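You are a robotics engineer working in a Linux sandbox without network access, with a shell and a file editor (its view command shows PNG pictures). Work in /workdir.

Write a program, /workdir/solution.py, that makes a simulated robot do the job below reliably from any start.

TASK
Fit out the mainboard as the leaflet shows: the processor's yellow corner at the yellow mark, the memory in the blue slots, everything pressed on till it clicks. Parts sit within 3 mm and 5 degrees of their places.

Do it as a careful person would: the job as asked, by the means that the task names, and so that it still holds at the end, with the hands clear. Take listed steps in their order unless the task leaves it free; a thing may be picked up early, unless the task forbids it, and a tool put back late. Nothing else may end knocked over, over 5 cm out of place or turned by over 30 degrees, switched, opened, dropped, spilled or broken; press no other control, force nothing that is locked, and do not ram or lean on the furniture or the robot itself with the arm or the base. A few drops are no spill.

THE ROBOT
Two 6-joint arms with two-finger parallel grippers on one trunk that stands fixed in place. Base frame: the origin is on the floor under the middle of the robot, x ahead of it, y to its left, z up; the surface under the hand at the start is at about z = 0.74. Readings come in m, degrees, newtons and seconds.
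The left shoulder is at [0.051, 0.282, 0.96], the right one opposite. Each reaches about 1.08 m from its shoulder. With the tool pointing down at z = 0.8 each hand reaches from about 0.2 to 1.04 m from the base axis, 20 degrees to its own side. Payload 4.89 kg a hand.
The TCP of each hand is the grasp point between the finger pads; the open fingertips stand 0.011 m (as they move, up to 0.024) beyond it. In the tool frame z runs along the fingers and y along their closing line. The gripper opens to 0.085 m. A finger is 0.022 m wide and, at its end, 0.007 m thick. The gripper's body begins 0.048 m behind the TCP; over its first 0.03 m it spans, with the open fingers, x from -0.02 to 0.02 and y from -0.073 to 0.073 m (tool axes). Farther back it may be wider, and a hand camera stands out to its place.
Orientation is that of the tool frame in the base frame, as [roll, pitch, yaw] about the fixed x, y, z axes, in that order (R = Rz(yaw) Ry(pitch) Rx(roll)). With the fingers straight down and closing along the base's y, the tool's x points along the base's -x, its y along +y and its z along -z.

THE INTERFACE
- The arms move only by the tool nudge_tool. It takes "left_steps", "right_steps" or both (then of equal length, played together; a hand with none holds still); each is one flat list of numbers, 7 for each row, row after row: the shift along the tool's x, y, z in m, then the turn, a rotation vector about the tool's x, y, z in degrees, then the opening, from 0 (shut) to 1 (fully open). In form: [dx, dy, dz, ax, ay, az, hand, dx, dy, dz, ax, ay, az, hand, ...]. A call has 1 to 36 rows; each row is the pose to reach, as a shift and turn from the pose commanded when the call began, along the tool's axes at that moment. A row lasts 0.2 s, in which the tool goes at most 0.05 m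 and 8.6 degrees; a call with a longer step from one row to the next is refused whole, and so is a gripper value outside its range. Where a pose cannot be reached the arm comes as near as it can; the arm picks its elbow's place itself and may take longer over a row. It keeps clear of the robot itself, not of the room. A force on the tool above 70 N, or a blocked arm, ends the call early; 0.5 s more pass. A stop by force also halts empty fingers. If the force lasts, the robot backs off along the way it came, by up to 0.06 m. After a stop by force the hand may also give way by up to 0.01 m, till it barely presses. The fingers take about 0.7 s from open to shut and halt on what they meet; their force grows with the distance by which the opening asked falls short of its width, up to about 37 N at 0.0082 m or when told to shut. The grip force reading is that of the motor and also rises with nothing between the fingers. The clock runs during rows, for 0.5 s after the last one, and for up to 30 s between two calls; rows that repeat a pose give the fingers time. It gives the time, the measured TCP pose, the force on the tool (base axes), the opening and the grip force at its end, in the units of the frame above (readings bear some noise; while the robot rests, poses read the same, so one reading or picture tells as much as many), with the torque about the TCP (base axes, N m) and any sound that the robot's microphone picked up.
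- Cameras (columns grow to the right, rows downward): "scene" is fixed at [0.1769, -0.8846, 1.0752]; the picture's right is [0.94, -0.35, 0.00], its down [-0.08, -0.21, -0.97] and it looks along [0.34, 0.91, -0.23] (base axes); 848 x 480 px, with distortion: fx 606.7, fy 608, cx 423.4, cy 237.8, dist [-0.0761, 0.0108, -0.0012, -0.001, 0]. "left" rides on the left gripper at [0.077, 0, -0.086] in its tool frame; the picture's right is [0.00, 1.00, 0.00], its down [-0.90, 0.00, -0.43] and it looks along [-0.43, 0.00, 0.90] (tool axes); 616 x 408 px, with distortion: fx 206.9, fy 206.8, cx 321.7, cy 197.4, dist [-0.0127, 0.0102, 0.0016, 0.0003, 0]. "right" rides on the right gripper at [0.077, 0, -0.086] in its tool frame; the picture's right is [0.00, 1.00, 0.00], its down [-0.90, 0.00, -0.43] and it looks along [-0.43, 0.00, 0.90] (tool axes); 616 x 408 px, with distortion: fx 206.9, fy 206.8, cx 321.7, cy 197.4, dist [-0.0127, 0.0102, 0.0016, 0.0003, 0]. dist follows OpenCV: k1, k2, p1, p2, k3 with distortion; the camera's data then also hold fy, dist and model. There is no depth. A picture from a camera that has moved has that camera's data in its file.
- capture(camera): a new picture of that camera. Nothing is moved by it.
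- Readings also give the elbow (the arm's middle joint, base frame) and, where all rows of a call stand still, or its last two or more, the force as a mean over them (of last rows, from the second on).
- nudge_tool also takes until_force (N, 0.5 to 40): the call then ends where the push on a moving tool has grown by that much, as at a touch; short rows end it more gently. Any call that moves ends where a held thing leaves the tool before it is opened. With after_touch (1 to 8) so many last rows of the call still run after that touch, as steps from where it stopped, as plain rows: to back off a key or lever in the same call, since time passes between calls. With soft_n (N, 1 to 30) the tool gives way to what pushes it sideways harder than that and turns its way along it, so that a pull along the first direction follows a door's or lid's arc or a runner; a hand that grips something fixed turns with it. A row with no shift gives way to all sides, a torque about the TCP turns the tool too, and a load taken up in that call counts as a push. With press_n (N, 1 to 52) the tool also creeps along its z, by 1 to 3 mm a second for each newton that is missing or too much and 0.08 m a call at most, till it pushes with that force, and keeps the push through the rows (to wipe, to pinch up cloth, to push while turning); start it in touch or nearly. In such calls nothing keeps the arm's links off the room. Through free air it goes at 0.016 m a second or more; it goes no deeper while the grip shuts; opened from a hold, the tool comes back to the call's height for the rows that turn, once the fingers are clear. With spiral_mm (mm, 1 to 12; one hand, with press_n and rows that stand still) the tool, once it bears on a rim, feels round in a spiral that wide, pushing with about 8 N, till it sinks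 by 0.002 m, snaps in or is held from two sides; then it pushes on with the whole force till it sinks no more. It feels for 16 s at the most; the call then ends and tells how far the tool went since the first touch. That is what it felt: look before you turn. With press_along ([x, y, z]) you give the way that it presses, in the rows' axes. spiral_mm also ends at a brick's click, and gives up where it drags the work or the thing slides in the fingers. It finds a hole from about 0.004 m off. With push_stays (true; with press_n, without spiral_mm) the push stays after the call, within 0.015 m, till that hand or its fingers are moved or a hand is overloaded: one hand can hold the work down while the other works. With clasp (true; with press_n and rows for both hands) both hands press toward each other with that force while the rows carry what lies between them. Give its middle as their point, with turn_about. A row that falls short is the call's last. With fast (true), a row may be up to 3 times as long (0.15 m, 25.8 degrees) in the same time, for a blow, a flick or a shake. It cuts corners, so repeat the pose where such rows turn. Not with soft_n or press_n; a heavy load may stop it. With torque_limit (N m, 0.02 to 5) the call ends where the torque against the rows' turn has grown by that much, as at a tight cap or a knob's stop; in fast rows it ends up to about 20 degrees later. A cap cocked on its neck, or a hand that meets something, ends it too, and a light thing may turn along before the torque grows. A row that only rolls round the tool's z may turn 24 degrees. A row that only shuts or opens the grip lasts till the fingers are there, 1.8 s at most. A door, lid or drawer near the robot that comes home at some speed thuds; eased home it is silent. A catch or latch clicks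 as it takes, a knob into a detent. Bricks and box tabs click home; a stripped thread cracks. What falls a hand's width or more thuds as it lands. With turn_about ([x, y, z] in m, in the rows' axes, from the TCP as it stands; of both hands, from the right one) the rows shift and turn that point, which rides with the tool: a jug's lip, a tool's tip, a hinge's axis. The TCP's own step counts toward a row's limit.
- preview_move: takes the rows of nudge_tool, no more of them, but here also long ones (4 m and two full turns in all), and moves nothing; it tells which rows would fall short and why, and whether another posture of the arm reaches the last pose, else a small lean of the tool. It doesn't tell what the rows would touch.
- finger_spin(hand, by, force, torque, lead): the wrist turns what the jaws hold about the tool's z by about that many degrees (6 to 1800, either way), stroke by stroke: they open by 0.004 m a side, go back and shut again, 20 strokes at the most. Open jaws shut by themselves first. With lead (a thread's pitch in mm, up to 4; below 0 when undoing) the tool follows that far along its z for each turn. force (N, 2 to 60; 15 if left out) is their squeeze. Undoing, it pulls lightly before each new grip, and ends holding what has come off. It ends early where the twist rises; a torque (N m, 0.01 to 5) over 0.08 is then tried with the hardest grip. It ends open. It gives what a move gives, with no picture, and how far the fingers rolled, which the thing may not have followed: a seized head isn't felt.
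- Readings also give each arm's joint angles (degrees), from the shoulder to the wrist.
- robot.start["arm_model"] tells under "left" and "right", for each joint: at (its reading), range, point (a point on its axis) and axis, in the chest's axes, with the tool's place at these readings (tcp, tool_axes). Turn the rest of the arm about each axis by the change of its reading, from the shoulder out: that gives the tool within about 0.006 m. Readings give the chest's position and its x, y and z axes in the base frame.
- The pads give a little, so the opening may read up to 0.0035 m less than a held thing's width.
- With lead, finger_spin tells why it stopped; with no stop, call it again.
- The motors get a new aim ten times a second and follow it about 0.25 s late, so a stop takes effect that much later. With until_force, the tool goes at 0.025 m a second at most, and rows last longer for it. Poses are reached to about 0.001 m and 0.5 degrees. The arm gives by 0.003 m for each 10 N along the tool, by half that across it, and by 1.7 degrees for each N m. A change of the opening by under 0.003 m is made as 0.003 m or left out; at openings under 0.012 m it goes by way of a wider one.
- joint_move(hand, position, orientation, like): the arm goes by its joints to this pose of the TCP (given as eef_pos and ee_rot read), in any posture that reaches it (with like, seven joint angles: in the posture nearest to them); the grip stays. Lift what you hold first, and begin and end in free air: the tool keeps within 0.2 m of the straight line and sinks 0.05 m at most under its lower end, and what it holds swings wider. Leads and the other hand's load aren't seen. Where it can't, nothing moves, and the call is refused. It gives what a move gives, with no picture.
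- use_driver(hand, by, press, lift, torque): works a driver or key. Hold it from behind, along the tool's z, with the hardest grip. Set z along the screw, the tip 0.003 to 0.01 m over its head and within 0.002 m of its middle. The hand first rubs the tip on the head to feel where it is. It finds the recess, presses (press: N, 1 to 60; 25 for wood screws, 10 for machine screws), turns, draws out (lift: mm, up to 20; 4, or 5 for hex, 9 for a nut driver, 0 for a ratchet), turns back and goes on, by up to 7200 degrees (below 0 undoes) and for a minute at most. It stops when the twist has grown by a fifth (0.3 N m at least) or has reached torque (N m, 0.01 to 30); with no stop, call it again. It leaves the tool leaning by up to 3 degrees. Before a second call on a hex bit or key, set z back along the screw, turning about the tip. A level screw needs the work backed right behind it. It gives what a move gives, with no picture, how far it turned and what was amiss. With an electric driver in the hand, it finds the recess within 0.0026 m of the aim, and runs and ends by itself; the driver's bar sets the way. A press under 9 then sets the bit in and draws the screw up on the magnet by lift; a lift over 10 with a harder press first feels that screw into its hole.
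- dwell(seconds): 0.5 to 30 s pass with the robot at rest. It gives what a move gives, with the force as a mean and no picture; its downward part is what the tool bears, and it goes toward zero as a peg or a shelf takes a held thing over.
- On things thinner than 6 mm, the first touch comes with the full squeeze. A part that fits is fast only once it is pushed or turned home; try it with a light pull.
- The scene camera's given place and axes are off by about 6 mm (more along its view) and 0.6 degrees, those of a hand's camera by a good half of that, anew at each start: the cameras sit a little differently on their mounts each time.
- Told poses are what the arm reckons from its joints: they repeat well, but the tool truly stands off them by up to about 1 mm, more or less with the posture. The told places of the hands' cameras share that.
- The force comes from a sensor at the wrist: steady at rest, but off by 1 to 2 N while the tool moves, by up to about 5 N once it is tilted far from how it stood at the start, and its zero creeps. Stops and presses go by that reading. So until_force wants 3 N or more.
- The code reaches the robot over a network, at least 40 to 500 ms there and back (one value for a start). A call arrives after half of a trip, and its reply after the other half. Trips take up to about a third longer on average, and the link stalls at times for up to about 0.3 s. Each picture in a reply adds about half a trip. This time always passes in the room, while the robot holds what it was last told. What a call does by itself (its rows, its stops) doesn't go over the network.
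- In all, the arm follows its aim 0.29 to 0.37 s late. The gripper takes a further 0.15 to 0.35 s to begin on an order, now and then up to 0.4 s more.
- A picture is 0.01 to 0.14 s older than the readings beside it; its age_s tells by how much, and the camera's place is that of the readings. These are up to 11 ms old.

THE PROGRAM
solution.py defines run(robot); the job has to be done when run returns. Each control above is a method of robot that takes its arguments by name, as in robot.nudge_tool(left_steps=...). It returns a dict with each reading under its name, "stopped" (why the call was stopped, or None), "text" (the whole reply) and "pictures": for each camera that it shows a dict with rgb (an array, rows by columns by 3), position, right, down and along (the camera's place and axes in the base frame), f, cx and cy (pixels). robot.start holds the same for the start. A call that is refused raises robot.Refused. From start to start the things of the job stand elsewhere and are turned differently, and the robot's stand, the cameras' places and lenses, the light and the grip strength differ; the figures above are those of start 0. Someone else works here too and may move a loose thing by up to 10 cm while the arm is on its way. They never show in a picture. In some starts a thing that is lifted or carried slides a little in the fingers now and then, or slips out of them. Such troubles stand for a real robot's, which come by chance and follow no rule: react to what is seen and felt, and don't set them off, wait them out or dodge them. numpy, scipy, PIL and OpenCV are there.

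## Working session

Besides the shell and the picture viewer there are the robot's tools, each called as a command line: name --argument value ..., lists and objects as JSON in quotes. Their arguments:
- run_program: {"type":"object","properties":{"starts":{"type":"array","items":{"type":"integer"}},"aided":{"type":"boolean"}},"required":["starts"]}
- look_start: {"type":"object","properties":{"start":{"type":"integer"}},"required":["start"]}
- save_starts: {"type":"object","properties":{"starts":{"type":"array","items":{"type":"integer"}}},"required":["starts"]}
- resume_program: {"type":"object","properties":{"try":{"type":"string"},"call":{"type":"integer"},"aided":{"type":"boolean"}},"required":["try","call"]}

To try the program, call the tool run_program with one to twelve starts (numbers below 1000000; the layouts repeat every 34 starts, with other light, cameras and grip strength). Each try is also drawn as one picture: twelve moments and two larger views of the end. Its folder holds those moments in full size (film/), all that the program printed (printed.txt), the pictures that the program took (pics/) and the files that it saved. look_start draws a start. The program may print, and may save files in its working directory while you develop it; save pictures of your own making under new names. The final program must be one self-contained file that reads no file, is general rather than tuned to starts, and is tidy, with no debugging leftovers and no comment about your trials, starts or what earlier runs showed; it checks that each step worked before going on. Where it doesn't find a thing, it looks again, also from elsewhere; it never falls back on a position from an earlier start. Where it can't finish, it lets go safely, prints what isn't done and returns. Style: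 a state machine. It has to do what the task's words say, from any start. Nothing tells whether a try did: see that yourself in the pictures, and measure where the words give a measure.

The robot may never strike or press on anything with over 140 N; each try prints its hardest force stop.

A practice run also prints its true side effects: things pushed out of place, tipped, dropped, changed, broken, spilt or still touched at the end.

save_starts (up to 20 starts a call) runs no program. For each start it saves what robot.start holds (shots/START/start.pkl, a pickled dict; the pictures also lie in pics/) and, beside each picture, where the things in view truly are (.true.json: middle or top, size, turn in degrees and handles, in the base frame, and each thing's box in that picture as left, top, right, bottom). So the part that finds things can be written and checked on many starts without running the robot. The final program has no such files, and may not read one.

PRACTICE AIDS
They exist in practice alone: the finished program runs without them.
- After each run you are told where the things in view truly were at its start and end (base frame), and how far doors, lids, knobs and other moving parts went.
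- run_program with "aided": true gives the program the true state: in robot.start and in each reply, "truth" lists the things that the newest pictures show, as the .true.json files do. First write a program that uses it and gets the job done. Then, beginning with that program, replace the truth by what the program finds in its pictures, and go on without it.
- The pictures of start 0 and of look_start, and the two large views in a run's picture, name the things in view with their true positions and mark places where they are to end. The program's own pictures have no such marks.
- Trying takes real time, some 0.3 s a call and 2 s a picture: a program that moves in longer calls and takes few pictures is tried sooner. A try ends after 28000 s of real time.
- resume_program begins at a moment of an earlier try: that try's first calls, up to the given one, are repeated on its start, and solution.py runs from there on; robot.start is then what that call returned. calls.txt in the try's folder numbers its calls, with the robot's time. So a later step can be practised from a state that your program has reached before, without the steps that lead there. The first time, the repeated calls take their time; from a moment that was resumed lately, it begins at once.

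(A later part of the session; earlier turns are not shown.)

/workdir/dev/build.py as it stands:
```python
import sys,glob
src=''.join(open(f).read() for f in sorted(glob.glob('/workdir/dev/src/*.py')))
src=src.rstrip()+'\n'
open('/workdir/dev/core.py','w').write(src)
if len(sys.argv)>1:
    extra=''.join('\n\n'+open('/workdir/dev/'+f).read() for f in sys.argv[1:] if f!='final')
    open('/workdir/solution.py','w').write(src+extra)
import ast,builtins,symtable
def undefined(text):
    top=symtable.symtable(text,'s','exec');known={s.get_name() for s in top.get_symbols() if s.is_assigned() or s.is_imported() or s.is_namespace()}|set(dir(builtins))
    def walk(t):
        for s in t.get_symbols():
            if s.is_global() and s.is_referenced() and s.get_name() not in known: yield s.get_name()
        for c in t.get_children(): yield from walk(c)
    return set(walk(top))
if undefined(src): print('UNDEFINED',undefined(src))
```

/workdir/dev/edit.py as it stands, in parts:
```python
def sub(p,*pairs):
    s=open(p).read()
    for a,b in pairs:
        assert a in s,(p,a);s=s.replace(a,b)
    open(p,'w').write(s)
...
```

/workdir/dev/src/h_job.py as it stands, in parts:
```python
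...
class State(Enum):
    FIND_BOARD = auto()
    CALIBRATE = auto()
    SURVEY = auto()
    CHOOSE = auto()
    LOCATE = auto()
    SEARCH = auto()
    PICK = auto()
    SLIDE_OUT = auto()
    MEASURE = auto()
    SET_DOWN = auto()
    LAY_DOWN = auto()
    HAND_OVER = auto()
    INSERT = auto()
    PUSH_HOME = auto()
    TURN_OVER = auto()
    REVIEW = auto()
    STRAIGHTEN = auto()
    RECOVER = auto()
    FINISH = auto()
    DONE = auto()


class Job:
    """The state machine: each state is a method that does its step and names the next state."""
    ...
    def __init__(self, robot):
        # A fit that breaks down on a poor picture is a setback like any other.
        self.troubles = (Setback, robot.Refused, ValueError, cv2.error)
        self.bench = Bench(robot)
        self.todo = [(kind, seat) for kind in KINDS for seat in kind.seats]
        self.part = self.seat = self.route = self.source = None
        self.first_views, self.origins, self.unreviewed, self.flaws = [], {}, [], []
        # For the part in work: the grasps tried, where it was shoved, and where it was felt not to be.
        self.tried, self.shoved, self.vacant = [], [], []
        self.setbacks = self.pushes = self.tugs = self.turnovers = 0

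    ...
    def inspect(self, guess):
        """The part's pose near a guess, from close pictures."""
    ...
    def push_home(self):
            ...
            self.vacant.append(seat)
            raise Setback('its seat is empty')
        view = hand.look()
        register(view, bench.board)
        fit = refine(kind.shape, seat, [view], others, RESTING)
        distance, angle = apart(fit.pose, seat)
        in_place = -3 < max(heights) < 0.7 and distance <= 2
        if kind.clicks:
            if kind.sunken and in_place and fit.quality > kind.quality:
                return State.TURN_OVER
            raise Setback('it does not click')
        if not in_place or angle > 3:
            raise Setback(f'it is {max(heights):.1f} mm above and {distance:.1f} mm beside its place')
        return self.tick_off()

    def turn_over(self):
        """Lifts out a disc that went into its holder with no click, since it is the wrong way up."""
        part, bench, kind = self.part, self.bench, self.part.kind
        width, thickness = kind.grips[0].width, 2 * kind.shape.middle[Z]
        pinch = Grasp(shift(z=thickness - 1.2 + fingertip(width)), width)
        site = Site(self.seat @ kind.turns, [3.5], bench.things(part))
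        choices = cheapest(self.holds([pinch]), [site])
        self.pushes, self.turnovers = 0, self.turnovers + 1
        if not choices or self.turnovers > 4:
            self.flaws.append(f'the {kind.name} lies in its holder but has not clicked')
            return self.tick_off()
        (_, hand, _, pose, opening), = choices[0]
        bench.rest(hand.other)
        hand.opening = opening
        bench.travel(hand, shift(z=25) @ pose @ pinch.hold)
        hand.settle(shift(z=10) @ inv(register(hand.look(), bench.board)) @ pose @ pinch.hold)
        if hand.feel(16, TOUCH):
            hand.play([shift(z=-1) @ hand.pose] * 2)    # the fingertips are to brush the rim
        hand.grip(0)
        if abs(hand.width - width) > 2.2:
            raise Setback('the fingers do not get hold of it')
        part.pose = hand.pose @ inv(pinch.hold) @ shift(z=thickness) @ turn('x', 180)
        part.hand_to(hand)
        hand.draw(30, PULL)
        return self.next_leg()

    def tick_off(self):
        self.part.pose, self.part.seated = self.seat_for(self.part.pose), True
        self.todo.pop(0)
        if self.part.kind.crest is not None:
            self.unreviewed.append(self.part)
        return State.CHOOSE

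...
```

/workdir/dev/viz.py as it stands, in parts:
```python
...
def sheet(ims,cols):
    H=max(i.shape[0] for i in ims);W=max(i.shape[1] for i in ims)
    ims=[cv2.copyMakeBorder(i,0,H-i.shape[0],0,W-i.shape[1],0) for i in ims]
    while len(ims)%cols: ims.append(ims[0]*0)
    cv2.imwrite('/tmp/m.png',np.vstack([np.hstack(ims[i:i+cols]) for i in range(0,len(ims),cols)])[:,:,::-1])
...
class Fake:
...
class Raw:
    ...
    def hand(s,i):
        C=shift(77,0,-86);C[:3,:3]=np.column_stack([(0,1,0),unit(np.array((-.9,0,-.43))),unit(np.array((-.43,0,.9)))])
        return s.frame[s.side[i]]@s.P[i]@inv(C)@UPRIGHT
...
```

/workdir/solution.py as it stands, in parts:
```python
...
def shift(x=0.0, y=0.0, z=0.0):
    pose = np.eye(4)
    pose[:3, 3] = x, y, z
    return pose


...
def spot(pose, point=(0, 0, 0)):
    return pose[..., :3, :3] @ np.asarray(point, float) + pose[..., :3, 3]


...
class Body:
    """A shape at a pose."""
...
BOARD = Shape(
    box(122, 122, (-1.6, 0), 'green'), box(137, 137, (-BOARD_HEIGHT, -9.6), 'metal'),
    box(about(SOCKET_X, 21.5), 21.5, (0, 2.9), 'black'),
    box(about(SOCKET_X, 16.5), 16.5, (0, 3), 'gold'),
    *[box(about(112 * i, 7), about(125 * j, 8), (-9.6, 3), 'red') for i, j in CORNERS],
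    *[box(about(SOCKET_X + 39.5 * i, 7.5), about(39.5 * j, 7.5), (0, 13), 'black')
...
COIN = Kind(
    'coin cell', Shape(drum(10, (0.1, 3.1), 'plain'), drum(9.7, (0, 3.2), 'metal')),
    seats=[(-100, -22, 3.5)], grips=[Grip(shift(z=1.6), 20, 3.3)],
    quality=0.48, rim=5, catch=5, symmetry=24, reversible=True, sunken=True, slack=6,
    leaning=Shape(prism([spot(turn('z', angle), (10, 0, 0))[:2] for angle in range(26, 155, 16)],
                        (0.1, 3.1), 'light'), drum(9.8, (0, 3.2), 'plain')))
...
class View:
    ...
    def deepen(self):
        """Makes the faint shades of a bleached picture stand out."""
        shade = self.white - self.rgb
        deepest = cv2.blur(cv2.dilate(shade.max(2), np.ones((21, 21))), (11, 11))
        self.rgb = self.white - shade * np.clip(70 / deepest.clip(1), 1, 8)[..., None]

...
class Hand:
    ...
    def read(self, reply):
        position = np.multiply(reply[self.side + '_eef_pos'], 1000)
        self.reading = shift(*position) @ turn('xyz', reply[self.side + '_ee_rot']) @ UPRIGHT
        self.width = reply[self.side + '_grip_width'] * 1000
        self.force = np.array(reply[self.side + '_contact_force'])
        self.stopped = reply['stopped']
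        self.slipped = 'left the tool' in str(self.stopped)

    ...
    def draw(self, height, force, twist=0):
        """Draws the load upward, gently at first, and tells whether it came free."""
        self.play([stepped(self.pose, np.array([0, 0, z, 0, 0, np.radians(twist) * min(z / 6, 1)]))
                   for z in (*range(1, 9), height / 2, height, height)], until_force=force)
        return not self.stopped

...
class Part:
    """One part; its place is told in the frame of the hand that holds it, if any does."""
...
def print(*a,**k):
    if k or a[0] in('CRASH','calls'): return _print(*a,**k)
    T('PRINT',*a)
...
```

```bash
cd /workdir/dev; cp -r src /tmp/src_turnover; python3 - <<'EOF'
import re
from edit import *
s=open('src/h_job.py').read()
a=s.index('    def turn_over(self):');b=s.index('    def tick_off(self):')
s=s[:a]+s[b:]
s=s.replace('    TURN_OVER = auto()\n','').replace(' = self.turnovers = 0',' = 0')
open('src/h_job.py','w').write(s)
sub('src/h_job.py',
('''            if kind.sunken and in_place and fit.quality > kind.quality:
                return State.TURN_OVER
''','''            if kind.sunken and in_place and fit.quality > kind.quality and self.pushes > 2:
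                self.flaws.append(f'the {kind.name} lies in its holder but does not click')
                return State.FINISH
'''))
EOF
python3 build.py final; diff /tmp/final_v1.py ../solution.py; awk 'length>110' ../solution.py | head; timeout 100 ./mk plain 0 4; python3 build.py final; cp ../solution.py /tmp/final_v2.py
./py <<'EOF'
R=Raw('038_start324').cal((713,110))
Fake.Refused=KeyError;J=Job(Fake);b=J.bench;b.board=R.board;b.table=spot(R.board)[Z]-19.6;b.fixtures=[Body(BOARD,R.board)]
J.part=Part(COIN,shift(710,-92,b.table));b.parts=[J.part]
V=[R[i] for i in (145,146,147)]
for v in V: v.deepen()
for h in b.hands: h.dazzled=True
J.look_around=lambda *a:V
print(J.inspect(J.part.pose).quality)
EOF
```

```text
653c653,659
<         self.pose, self.hands = pose, hands
---
>         self.pose, self.hands, self.white = pose, hands, 255 * np.float32(gains)
> 
>     def deepen(self):
>         """Makes the faint shades of a bleached picture stand out."""
>         shade = self.white - self.rgb
>         deepest = cv2.blur(cv2.dilate(shade.max(2), np.ones((21, 21))), (11, 11))
>         self.rgb = self.white - shade * np.clip(70 / deepest.clip(1), 1, 8)[..., None]
1194a1201
>         self.dazzled = False      # whether the table comes out white in its pictures
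1327a1335
>         self.dazzled = 255 * gains.max() < 1.12 * TABLE_GREY
1547c1555
< def grasps_of(kind):
---
> def grasps_of(kind, deeper=0):
1549c1557
<     grasps, part = [], [Body(kind.shape, shift())]
---
>     grasps, part, best = [], [Body(kind.shape, shift())], kind.grips[0]
1551c1559
<         best = kind.grips[0]
---
>         grip = grip._replace(depth=grip.depth + deeper)
1815c1823
<         self.first_views, self.origins, self.unreviewed = [], {}, []
---
>         self.first_views, self.origins, self.unreviewed, self.flaws = [], {}, [], []
1951c1959,1960
<             best = max(best, fit if plain else changes.weighed(kind.shape, fit), key=quality)
---
>             trusted = plain or self.faint(fit.pose)
>             best = max(best, fit if trusted else changes.weighed(kind.shape, fit), key=quality)
1991c2000,2008
<         return Fit(right_way_round(kind, fit.pose, views, others), fit.quality)
---
>         allowance = 2.2 if self.faint(fit.pose) else 1
>         return Fit(right_way_round(kind, fit.pose, views, others), fit.quality * allowance)
> 
>     def faint(self, pose):
>         """Whether the part lies in the open on a bleached table, with half its outline white on white."""
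>         bench, body = self.bench, Body(self.part.kind.shape, pose)
>         middle = spot(pose, body.shape.middle)
>         return bool(self.part.kind.leaning and bench.nearer_hand(middle).dazzled
>                     and middle[Z] < bench.table + 4 and clearance(body, bench.things(self.part)[1:], 4) > 3)
2001c2018
<             views.append(hand.look())
---
>             views.append(self.look_for_part(hand))
2003a2021,2026
>     def look_for_part(self, hand):
>         view = hand.look()
>         if self.part.kind.leaning and hand.dazzled:
>             view.deepen()
>         return view
> 
2039c2062,2064
<         self.route = plan_route(bench, part, self.seat, self.holds(grasps_of(part.kind)))
---
>         # A disc that leans is less surely seen, and is taken deeper.
>         deeper = 2.2 if part.kind.leaning and tilt_of(part.pose) > 8 else 0
>         self.route = plan_route(bench, part, self.seat, self.holds(grasps_of(part.kind, deeper)))
2100c2125,2126
<         fit = refine(shape, pose, [hand.look()], others, doubt((0.25, 0.5, 0.05), 0.1, hand.pose), (2, 1))
---
>         fit = refine(shape, pose, [self.look_for_part(hand)], others,
>                      doubt((0.25, 0.5, 0.05), 0.1, hand.pose), (2, 1))
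2268,2269d2293
<         if kind.clicks and hand.clicks == clicks and not (kind.sunken and self.pushes > 2):
<             raise Setback('it does not click')
2271,2272c2295,2303
<         distance, angle = apart(refine(kind.shape, seat, [view], others, RESTING).pose, seat)
<         if not -3 < max(heights) < 0.7 or distance > 2 or angle > 3:
---
>         fit = refine(kind.shape, seat, [view], others, RESTING)
>         distance, angle = apart(fit.pose, seat)
>         in_place = -3 < max(heights) < 0.7 and distance <= 2
>         if kind.clicks:
>             if kind.sunken and in_place and fit.quality > kind.quality and self.pushes > 2:
>                 self.flaws.append(f'the {kind.name} lies in its holder but does not click')
>                 return State.FINISH
>             raise Setback('it does not click')
>         if not in_place or angle > 3:
2298c2329
<             print(f'the {part.kind.name} still leans by {lean:.0f} degrees')
---
>             self.flaws.append(f'the {part.kind.name} still leans by {lean:.0f} degrees')
2363c2394
<             print('not fitted:', ', '.join(kind.name for kind, _ in self.todo))
---
>             self.flaws.append('not fitted: ' + ', '.join(kind.name for kind, _ in self.todo))
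2365,2367c2396,2398
<             print('not seen to stand upright:', ', '.join(part.kind.name for part in self.unreviewed))
<         else:
<             print('the mainboard is fitted out')
---
>             self.flaws.append('not seen to stand upright: '
>                               + ', '.join(part.kind.name for part in self.unreviewed))
>         print('\n'.join(self.flaws) or 'the mainboard is fitted out')
0.5441908833943025
```

```bash
cd /workdir/dev; python3 - <<'EOF'
from edit import *
sub('src/h_job.py',
('''                self.flaws.append(f'the {kind.name} lies in its holder but does not click')
                return State.FINISH
''','''                self.flaws.append(f'the {kind.name} lies in its holder but was not heard to click')
                return self.tick_off()
'''))
EOF
python3 build.py final; cp ../solution.py /tmp/final_v2.py; cp -r src /tmp/src_v2
```

```text
(no output)
```

run_program --starts '[358,361]'

```text
start 358: the program ran to its end; ended at 1700 s after 793 calls; force stops 0; side effects: none; picture: runs/042_start358/film.png
truly, at the start (base frame, m): processor middle [0.566, -0.109, 0.756], turned -91.0 degrees; processor heat sink middle [0.699, -0.137, 0.758], turned 24.0 degrees; coin cell middle [0.553, -0.157, 0.752], turned -100.0 degrees; push pin middle [0.673, -0.225, 0.762], turned -90.0 degrees; push pin middle [0.713, -0.225, 0.762], turned -90.0 degrees; push pin middle [0.753, -0.225, 0.762], turned -90.0 degrees; push pin middle [0.793, -0.225, 0.762], turned -90.0 degrees; cooler fan middle [0.817, -0.107, 0.747], turned -180.0 degrees; memory stick middle [0.773, 0.419, 0.76], turned -90.0 degrees; memory stick middle [0.773, 0.383, 0.76], turned -90.0 degrees; memory stick middle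 [0.773, 0.347, 0.76], turned -90.0 degrees; memory stick middle [0.773, 0.311, 0.76], turned -90.0 degrees; red video card middle [0.624, 0.373, 0.784], turned -90.0 degrees; blue network card middle [0.566, 0.385, 0.784], turned -90.0 degrees; security module middle [0.568, 0.297, 0.757], turned -90.0 degrees; narrow heat sink middle [0.516, 0.367, 0.752], turned 33.0 degrees
truly, at the end (base frame, m): processor heat sink middle [0.748, 0.11, 0.786], turned 90.0 degrees; coin cell middle [0.613, 0.088, 0.765], turned -92.0 degrees; push pin middle [0.711, 0.073, 0.779], turned -42.0 degrees; push pin middle [0.711, 0.147, 0.779], turned -123.0 degrees; push pin middle [0.786, 0.072, 0.778], turned -118.0 degrees; push pin middle [0.786, 0.148, 0.779], turned -58.0 degrees; cooler fan middle [0.748, 0.11, 0.806], turned -90.0 degrees; memory stick middle [0.755, 0.201, 0.778], turned -90.0 degrees; memory stick middle [0.755, 0.182, 0.778], turned -90.0 degrees; memory stick middle [0.755, 0.019, 0.778], turned -90.0 degrees; memory stick middle [0.755, 0.038, 0.778], turned -90.0 degrees; red video card middle [0.657, 0.158, 0.803], turned -90.0 degrees; blue network card middle [0.615, 0.192, 0.803], turned -90.0 degrees; security module middle [0.609, 0.128, 0.776], turned -91.0 degrees; narrow heat sink middle [0.817, 0.137, 0.774], turned 90.0 degrees; narrow heat sink middle [0.817, 0.083, 0.774], turned 90.0 degrees
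processor, PUSH_HOME: it is 1.1 mm above and 4.9 mm beside its place
narrow heat sink, INSERT: it stands 5.8 mm above its seat
coin cell, MEASURE: it slipped out of the fingers
video card, INSERT: it slipped out of the fingers
the mainboard is fitted out

start 361: the program ran to its end; ended at 6095 s after 3033 calls; force stops 0; side effects: none; picture: runs/042_start361/film.png
truly, at the start (base frame, m): processor middle [0.41, -0.194, 0.756], turned -71.0 degrees; processor heat sink middle [0.64, -0.207, 0.758], turned -162.0 degrees; coin cell middle [0.402, -0.26, 0.752], turned -93.0 degrees; push pin middle [0.523, -0.325, 0.762], turned -90.0 degrees; push pin middle [0.563, -0.325, 0.762], turned -90.0 degrees; push pin middle [0.603, -0.325, 0.762], turned -90.0 degrees; push pin middle [0.643, -0.325, 0.762], turned -90.0 degrees; cooler fan middle [0.742, -0.326, 0.747], turned 151.0 degrees; memory stick middle [0.623, 0.319, 0.76], turned -90.0 degrees; memory stick middle [0.623, 0.283, 0.76], turned -90.0 degrees; memory stick middle [0.623, 0.247, 0.76], turned -90.0 degrees; memory stick middle [0.623, 0.211, 0.76], turned -90.0 degrees; red video card middle [0.474, 0.273, 0.784], turned -90.0 degrees; blue network card middle [0.416, 0.285, 0.784], turned -90.0 degrees; security module middle [0.418, 0.197, 0.757], turned -90.0 degrees; narrow heat sink middle [0.368, -0.03, 0.752], turned 104.0 degrees
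truly, at the end (base frame, m): processor heat sink middle [0.598, 0.01, 0.786], turned -90.0 degrees; coin cell middle [0.402, -0.255, 0.754], turned -154.0 degrees; push pin middle [0.561, -0.027, 0.778], turned -52.0 degrees; push pin middle [0.561, 0.048, 0.778], turned -139.0 degrees; push pin middle [0.636, -0.028, 0.779], turned -142.0 degrees; push pin middle [0.636, 0.048, 0.778], turned -52.0 degrees; cooler fan middle [0.598, 0.01, 0.806], turned 0.0 degrees; memory stick middle [0.605, 0.1, 0.778], turned -90.0 degrees; memory stick middle [0.605, 0.082, 0.778], turned -90.0 degrees; memory stick middle [0.605, -0.081, 0.778], turned -90.0 degrees; memory stick middle [0.605, -0.062, 0.778], turned -90.0 degrees; red video card middle [0.474, 0.273, 0.784], turned -90.0 degrees; blue network card middle [0.416, 0.285, 0.784], turned -90.0 degrees; security module middle [0.459, 0.028, 0.776], turned -90.0 degrees; narrow heat sink middle [0.667, -0.017, 0.774], turned 90.0 degrees; narrow heat sink middle [0.667, 0.037, 0.774], turned -90.0 degrees
cooler fan, PICK: it is no longer where it was seen
square heat sink, INSERT: it stands 5.7 mm above its seat
memory stick, INSERT: it stands 10.0 mm above its seat
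memory stick, INSERT: it slipped out of the fingers
security module, INSERT: it stands 7.8 mm above its seat
coin cell, PICK: the fingers closed to 4.8 mm instead of 20.0 mm
coin cell, SEARCH: it is not in sight
coin cell, SEARCH: it is not in sight
coin cell, SLIDE_OUT: the fingers could not get around it
coin cell, SEARCH: it is not in sight
coin cell, SEARCH: it is not in sight
coin cell, SEARCH: it is not in sight
coin cell, SEARCH: it is not in sight
coin cell, PICK: the fingers closed to 0.0 mm instead of 20.0 mm
coin cell, SEARCH: it is not in sight
coin cell, SLIDE_OUT: the fingers could not get around it
coin cell, PICK: the fingers closed to 0.0 mm instead of 20.0 mm
coin cell, SEARCH: it is not in sight
not fitted: coin cell, network card, video card
```

```bash
cd /workdir; tail -n 30 runs/042_*/printed.txt
```

```text
==> runs/042_start358/printed.txt <==
processor, PUSH_HOME: it is 1.1 mm above and 4.9 mm beside its place
narrow heat sink, INSERT: it stands 5.8 mm above its seat
coin cell, MEASURE: it slipped out of the fingers
video card, INSERT: it slipped out of the fingers
the mainboard is fitted out

==> runs/042_start361/printed.txt <==
cooler fan, PICK: it is no longer where it was seen
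square heat sink, INSERT: it stands 5.7 mm above its seat
memory stick, INSERT: it stands 10.0 mm above its seat
memory stick, INSERT: it slipped out of the fingers
security module, INSERT: it stands 7.8 mm above its seat
coin cell, PICK: the fingers closed to 4.8 mm instead of 20.0 mm
coin cell, SEARCH: it is not in sight
coin cell, SEARCH: it is not in sight
coin cell, SLIDE_OUT: the fingers could not get around it
coin cell, SEARCH: it is not in sight
coin cell, SEARCH: it is not in sight
coin cell, SEARCH: it is not in sight
coin cell, SEARCH: it is not in sight
coin cell, PICK: the fingers closed to 0.0 mm instead of 20.0 mm
coin cell, SEARCH: it is not in sight
coin cell, SLIDE_OUT: the fingers could not get around it
coin cell, PICK: the fingers closed to 0.0 mm instead of 20.0 mm
coin cell, SEARCH: it is not in sight
not fitted: coin cell, network card, video card
```

View /workdir/runs/042_start358/film.png

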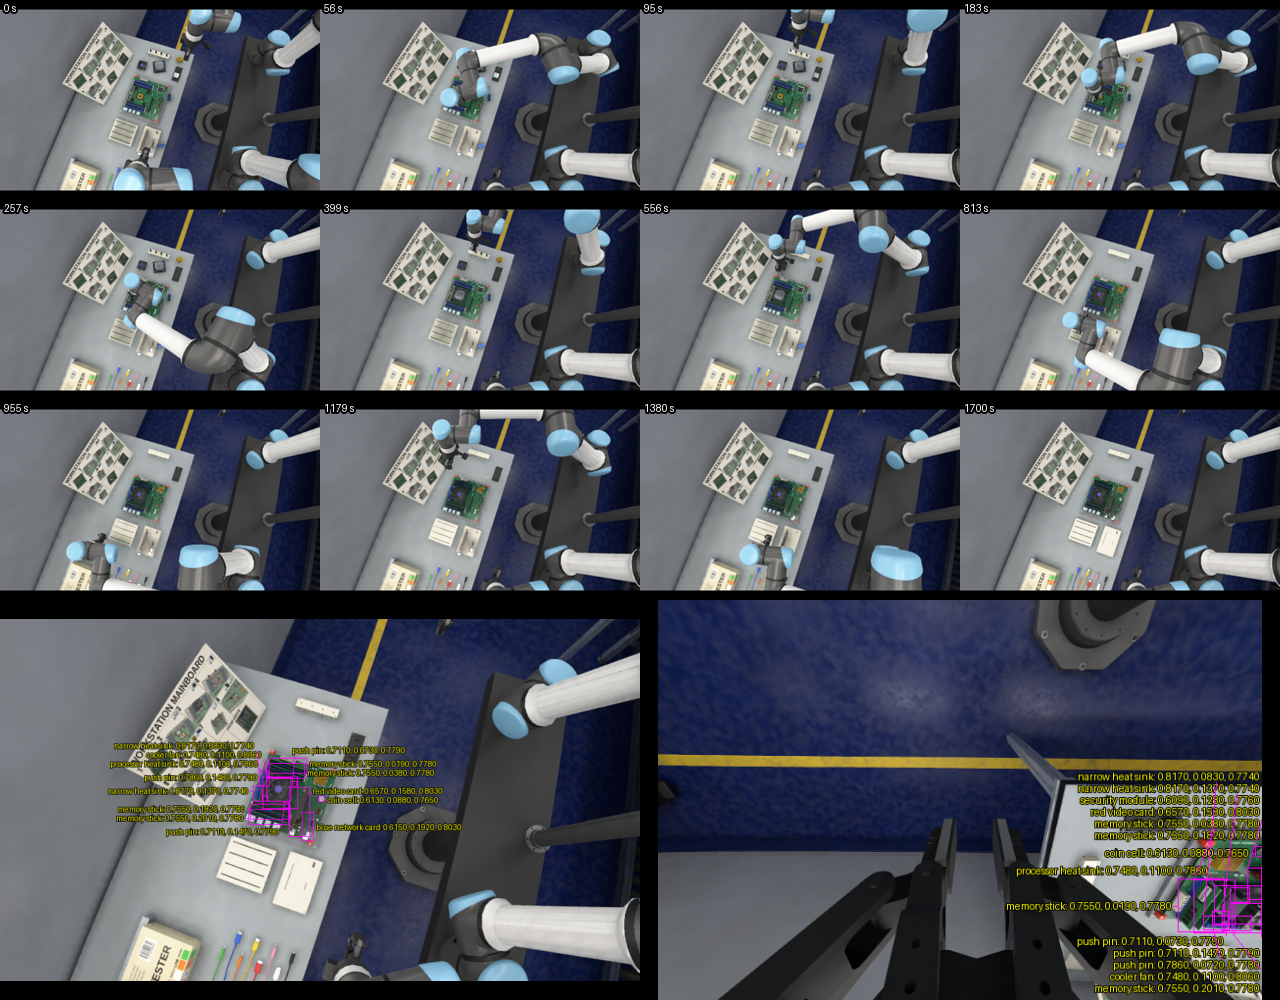

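View /workdir/runs/042_start361/film.png

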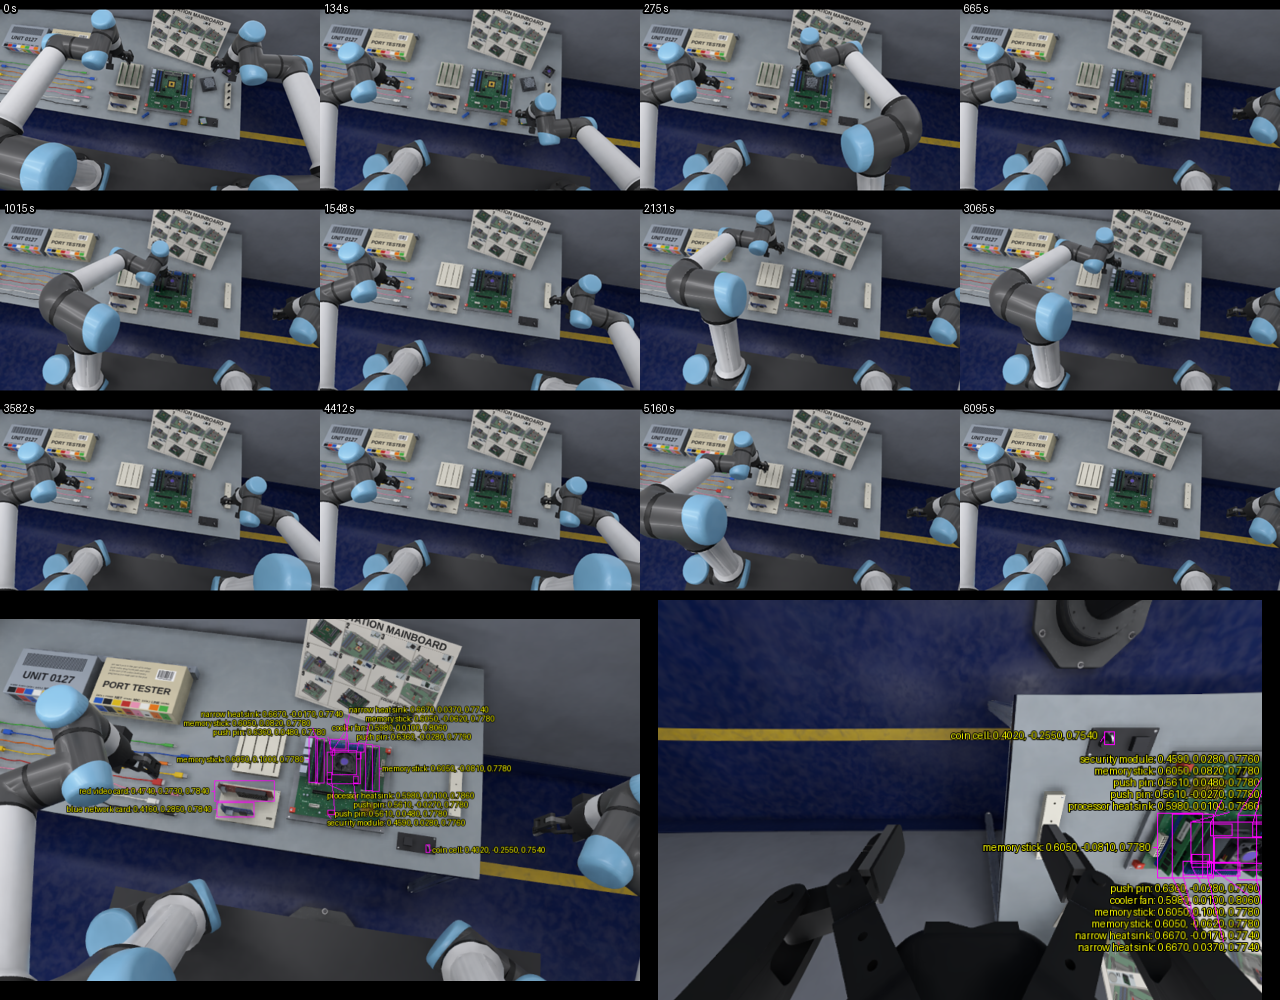

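```bash
cd /workdir; cmp solution.py runs/042_start361/solution.py && echo same-as-tried; grep -n "FAN = Kind" -A10 solution.py; cd dev; timeout 60 ./py <<'EOF'
R=Raw('042_start361').cal((563,10))
ims=[]
def near(p,d): return [i for i in range(len(R.F)) if norm(spot(R.hand(i))-p)<d]
p=np.array((402,-257,754.));I=near(p,150);print([(i,R.calls[i]) for i in I[:24]])
ims+=[draw(R[i],[],p,35,300) for i in I[3:21]]
f=np.array((598,10,806.));J=[i for i in near(f,230) if R.calls[i]>600][:6]
ims+=[draw(R[i],[],f,55,300) for i in J]
sheet(ims,6)
EOF
cd ..; cmp solution.py runs/042_start361/solution.py && echo same-as-tried
```

```text
same-as-tried
482:FAN = Kind(
483-    'cooler fan',
484-    Shape(prism([(30, 27.5), (27.5, 30), (-27.5, 30), (-30, 27.5), (-30, -27.5), (-27.5, -30),
485-                 (27.5, -30), (30, -27.5)], (0, 15), 'dark'),
486-          drum(10.3, (15, 15.05), 'purple'),
487-          *[drum(2.2, (-0.05, 15.05), 'black', 25 * i, 25 * j, sides=10) for i, j in CORNERS]),
488-    seats=[(SOCKET_X, 0, 39.4)],
489-    grips=[Grip(shift(z=7.5) @ way, 60, 5.5) for way in (shift(), CROSSWISE)],
490-    quality=0.36, rim=5, catch=3, lookalikes=4, reversible=True, slack=14,
491-    badge=((-30, -21, 7.5), (-30, 21, 7.5)), spread=110)
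492-
[(26, 64), (28, 68), (29, 70), (161, 633), (162, 635), (163, 637), (176, 665), (177, 667), (178, 669), (179, 671), (180, 673), (181, 675), (182, 677), (184, 681), (196, 707), (197, 709), (198, 711), (199, 713), (200, 715), (201, 717), (202, 719), (205, 725), (206, 727), (207, 729)]
same-as-tried
```

View /tmp/m.png

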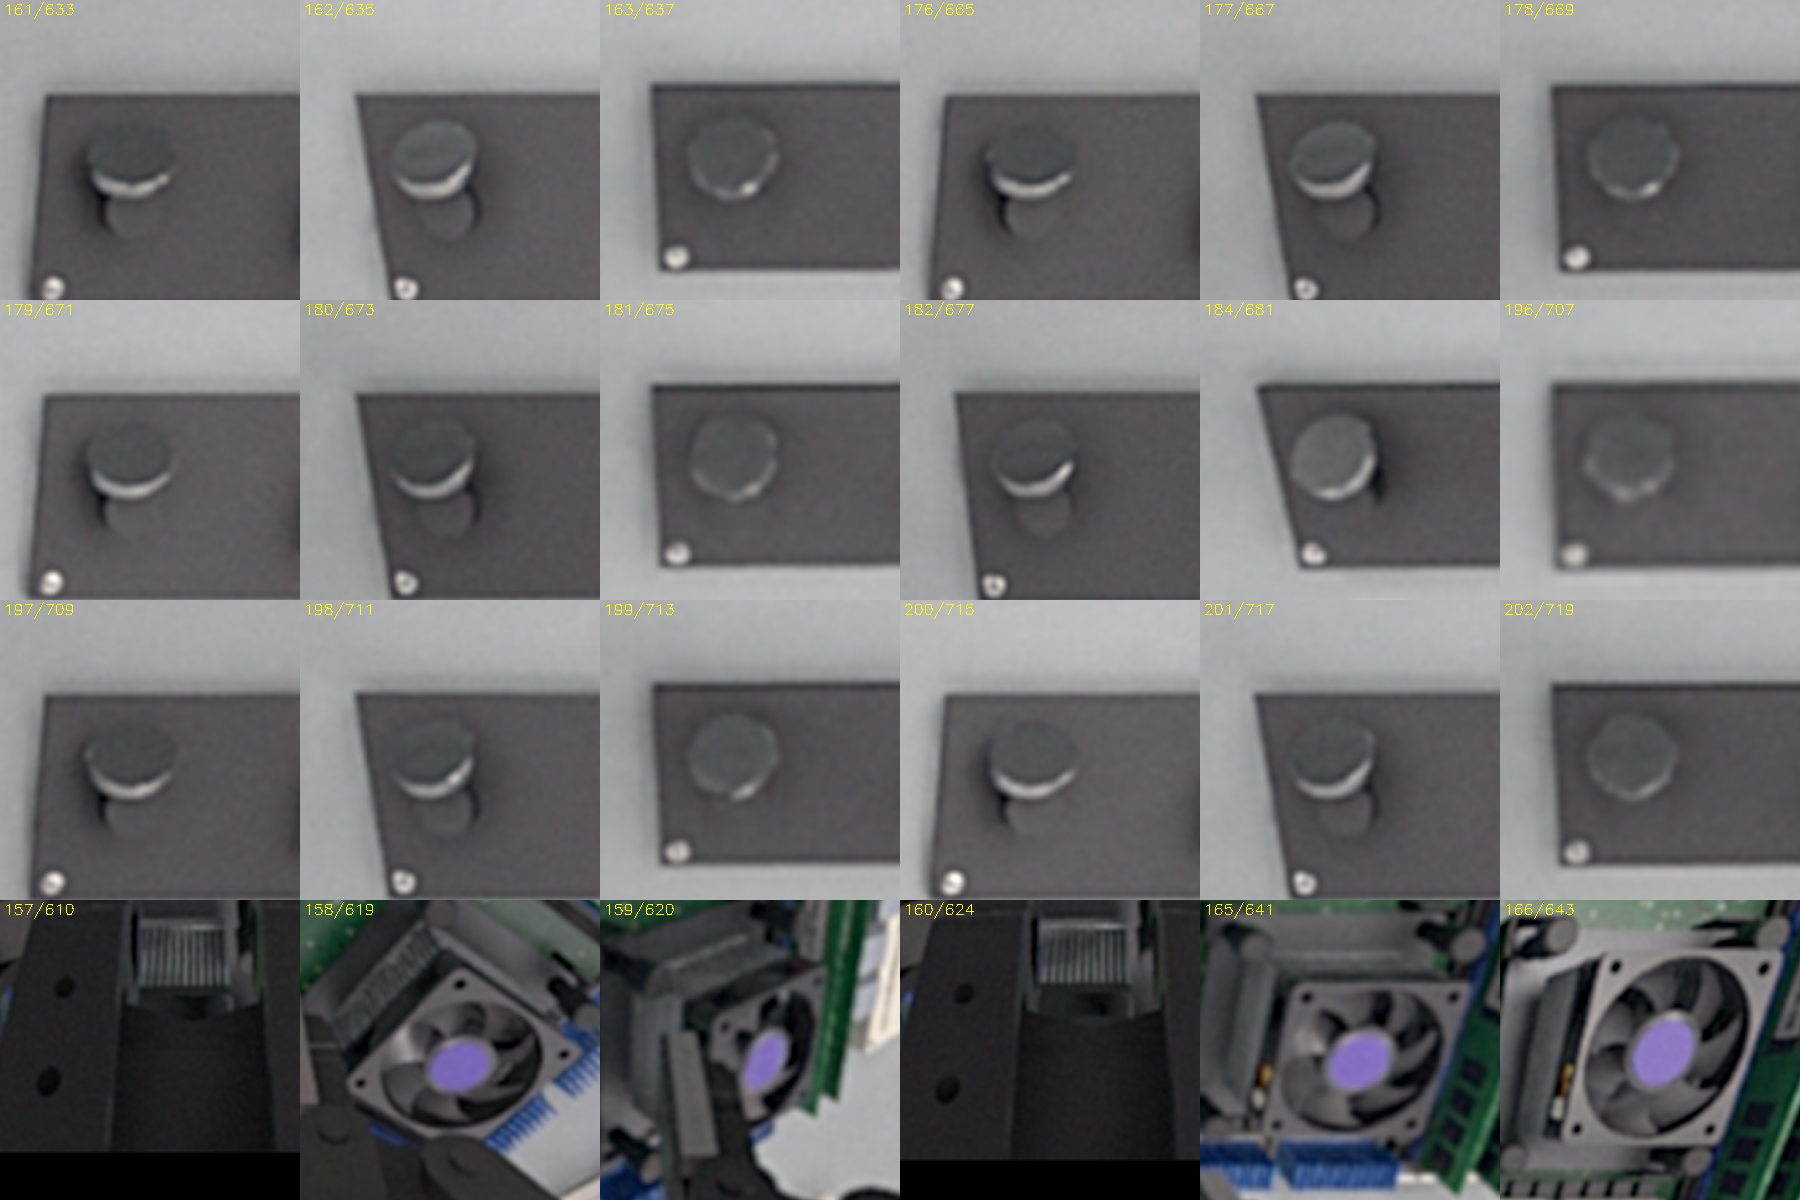

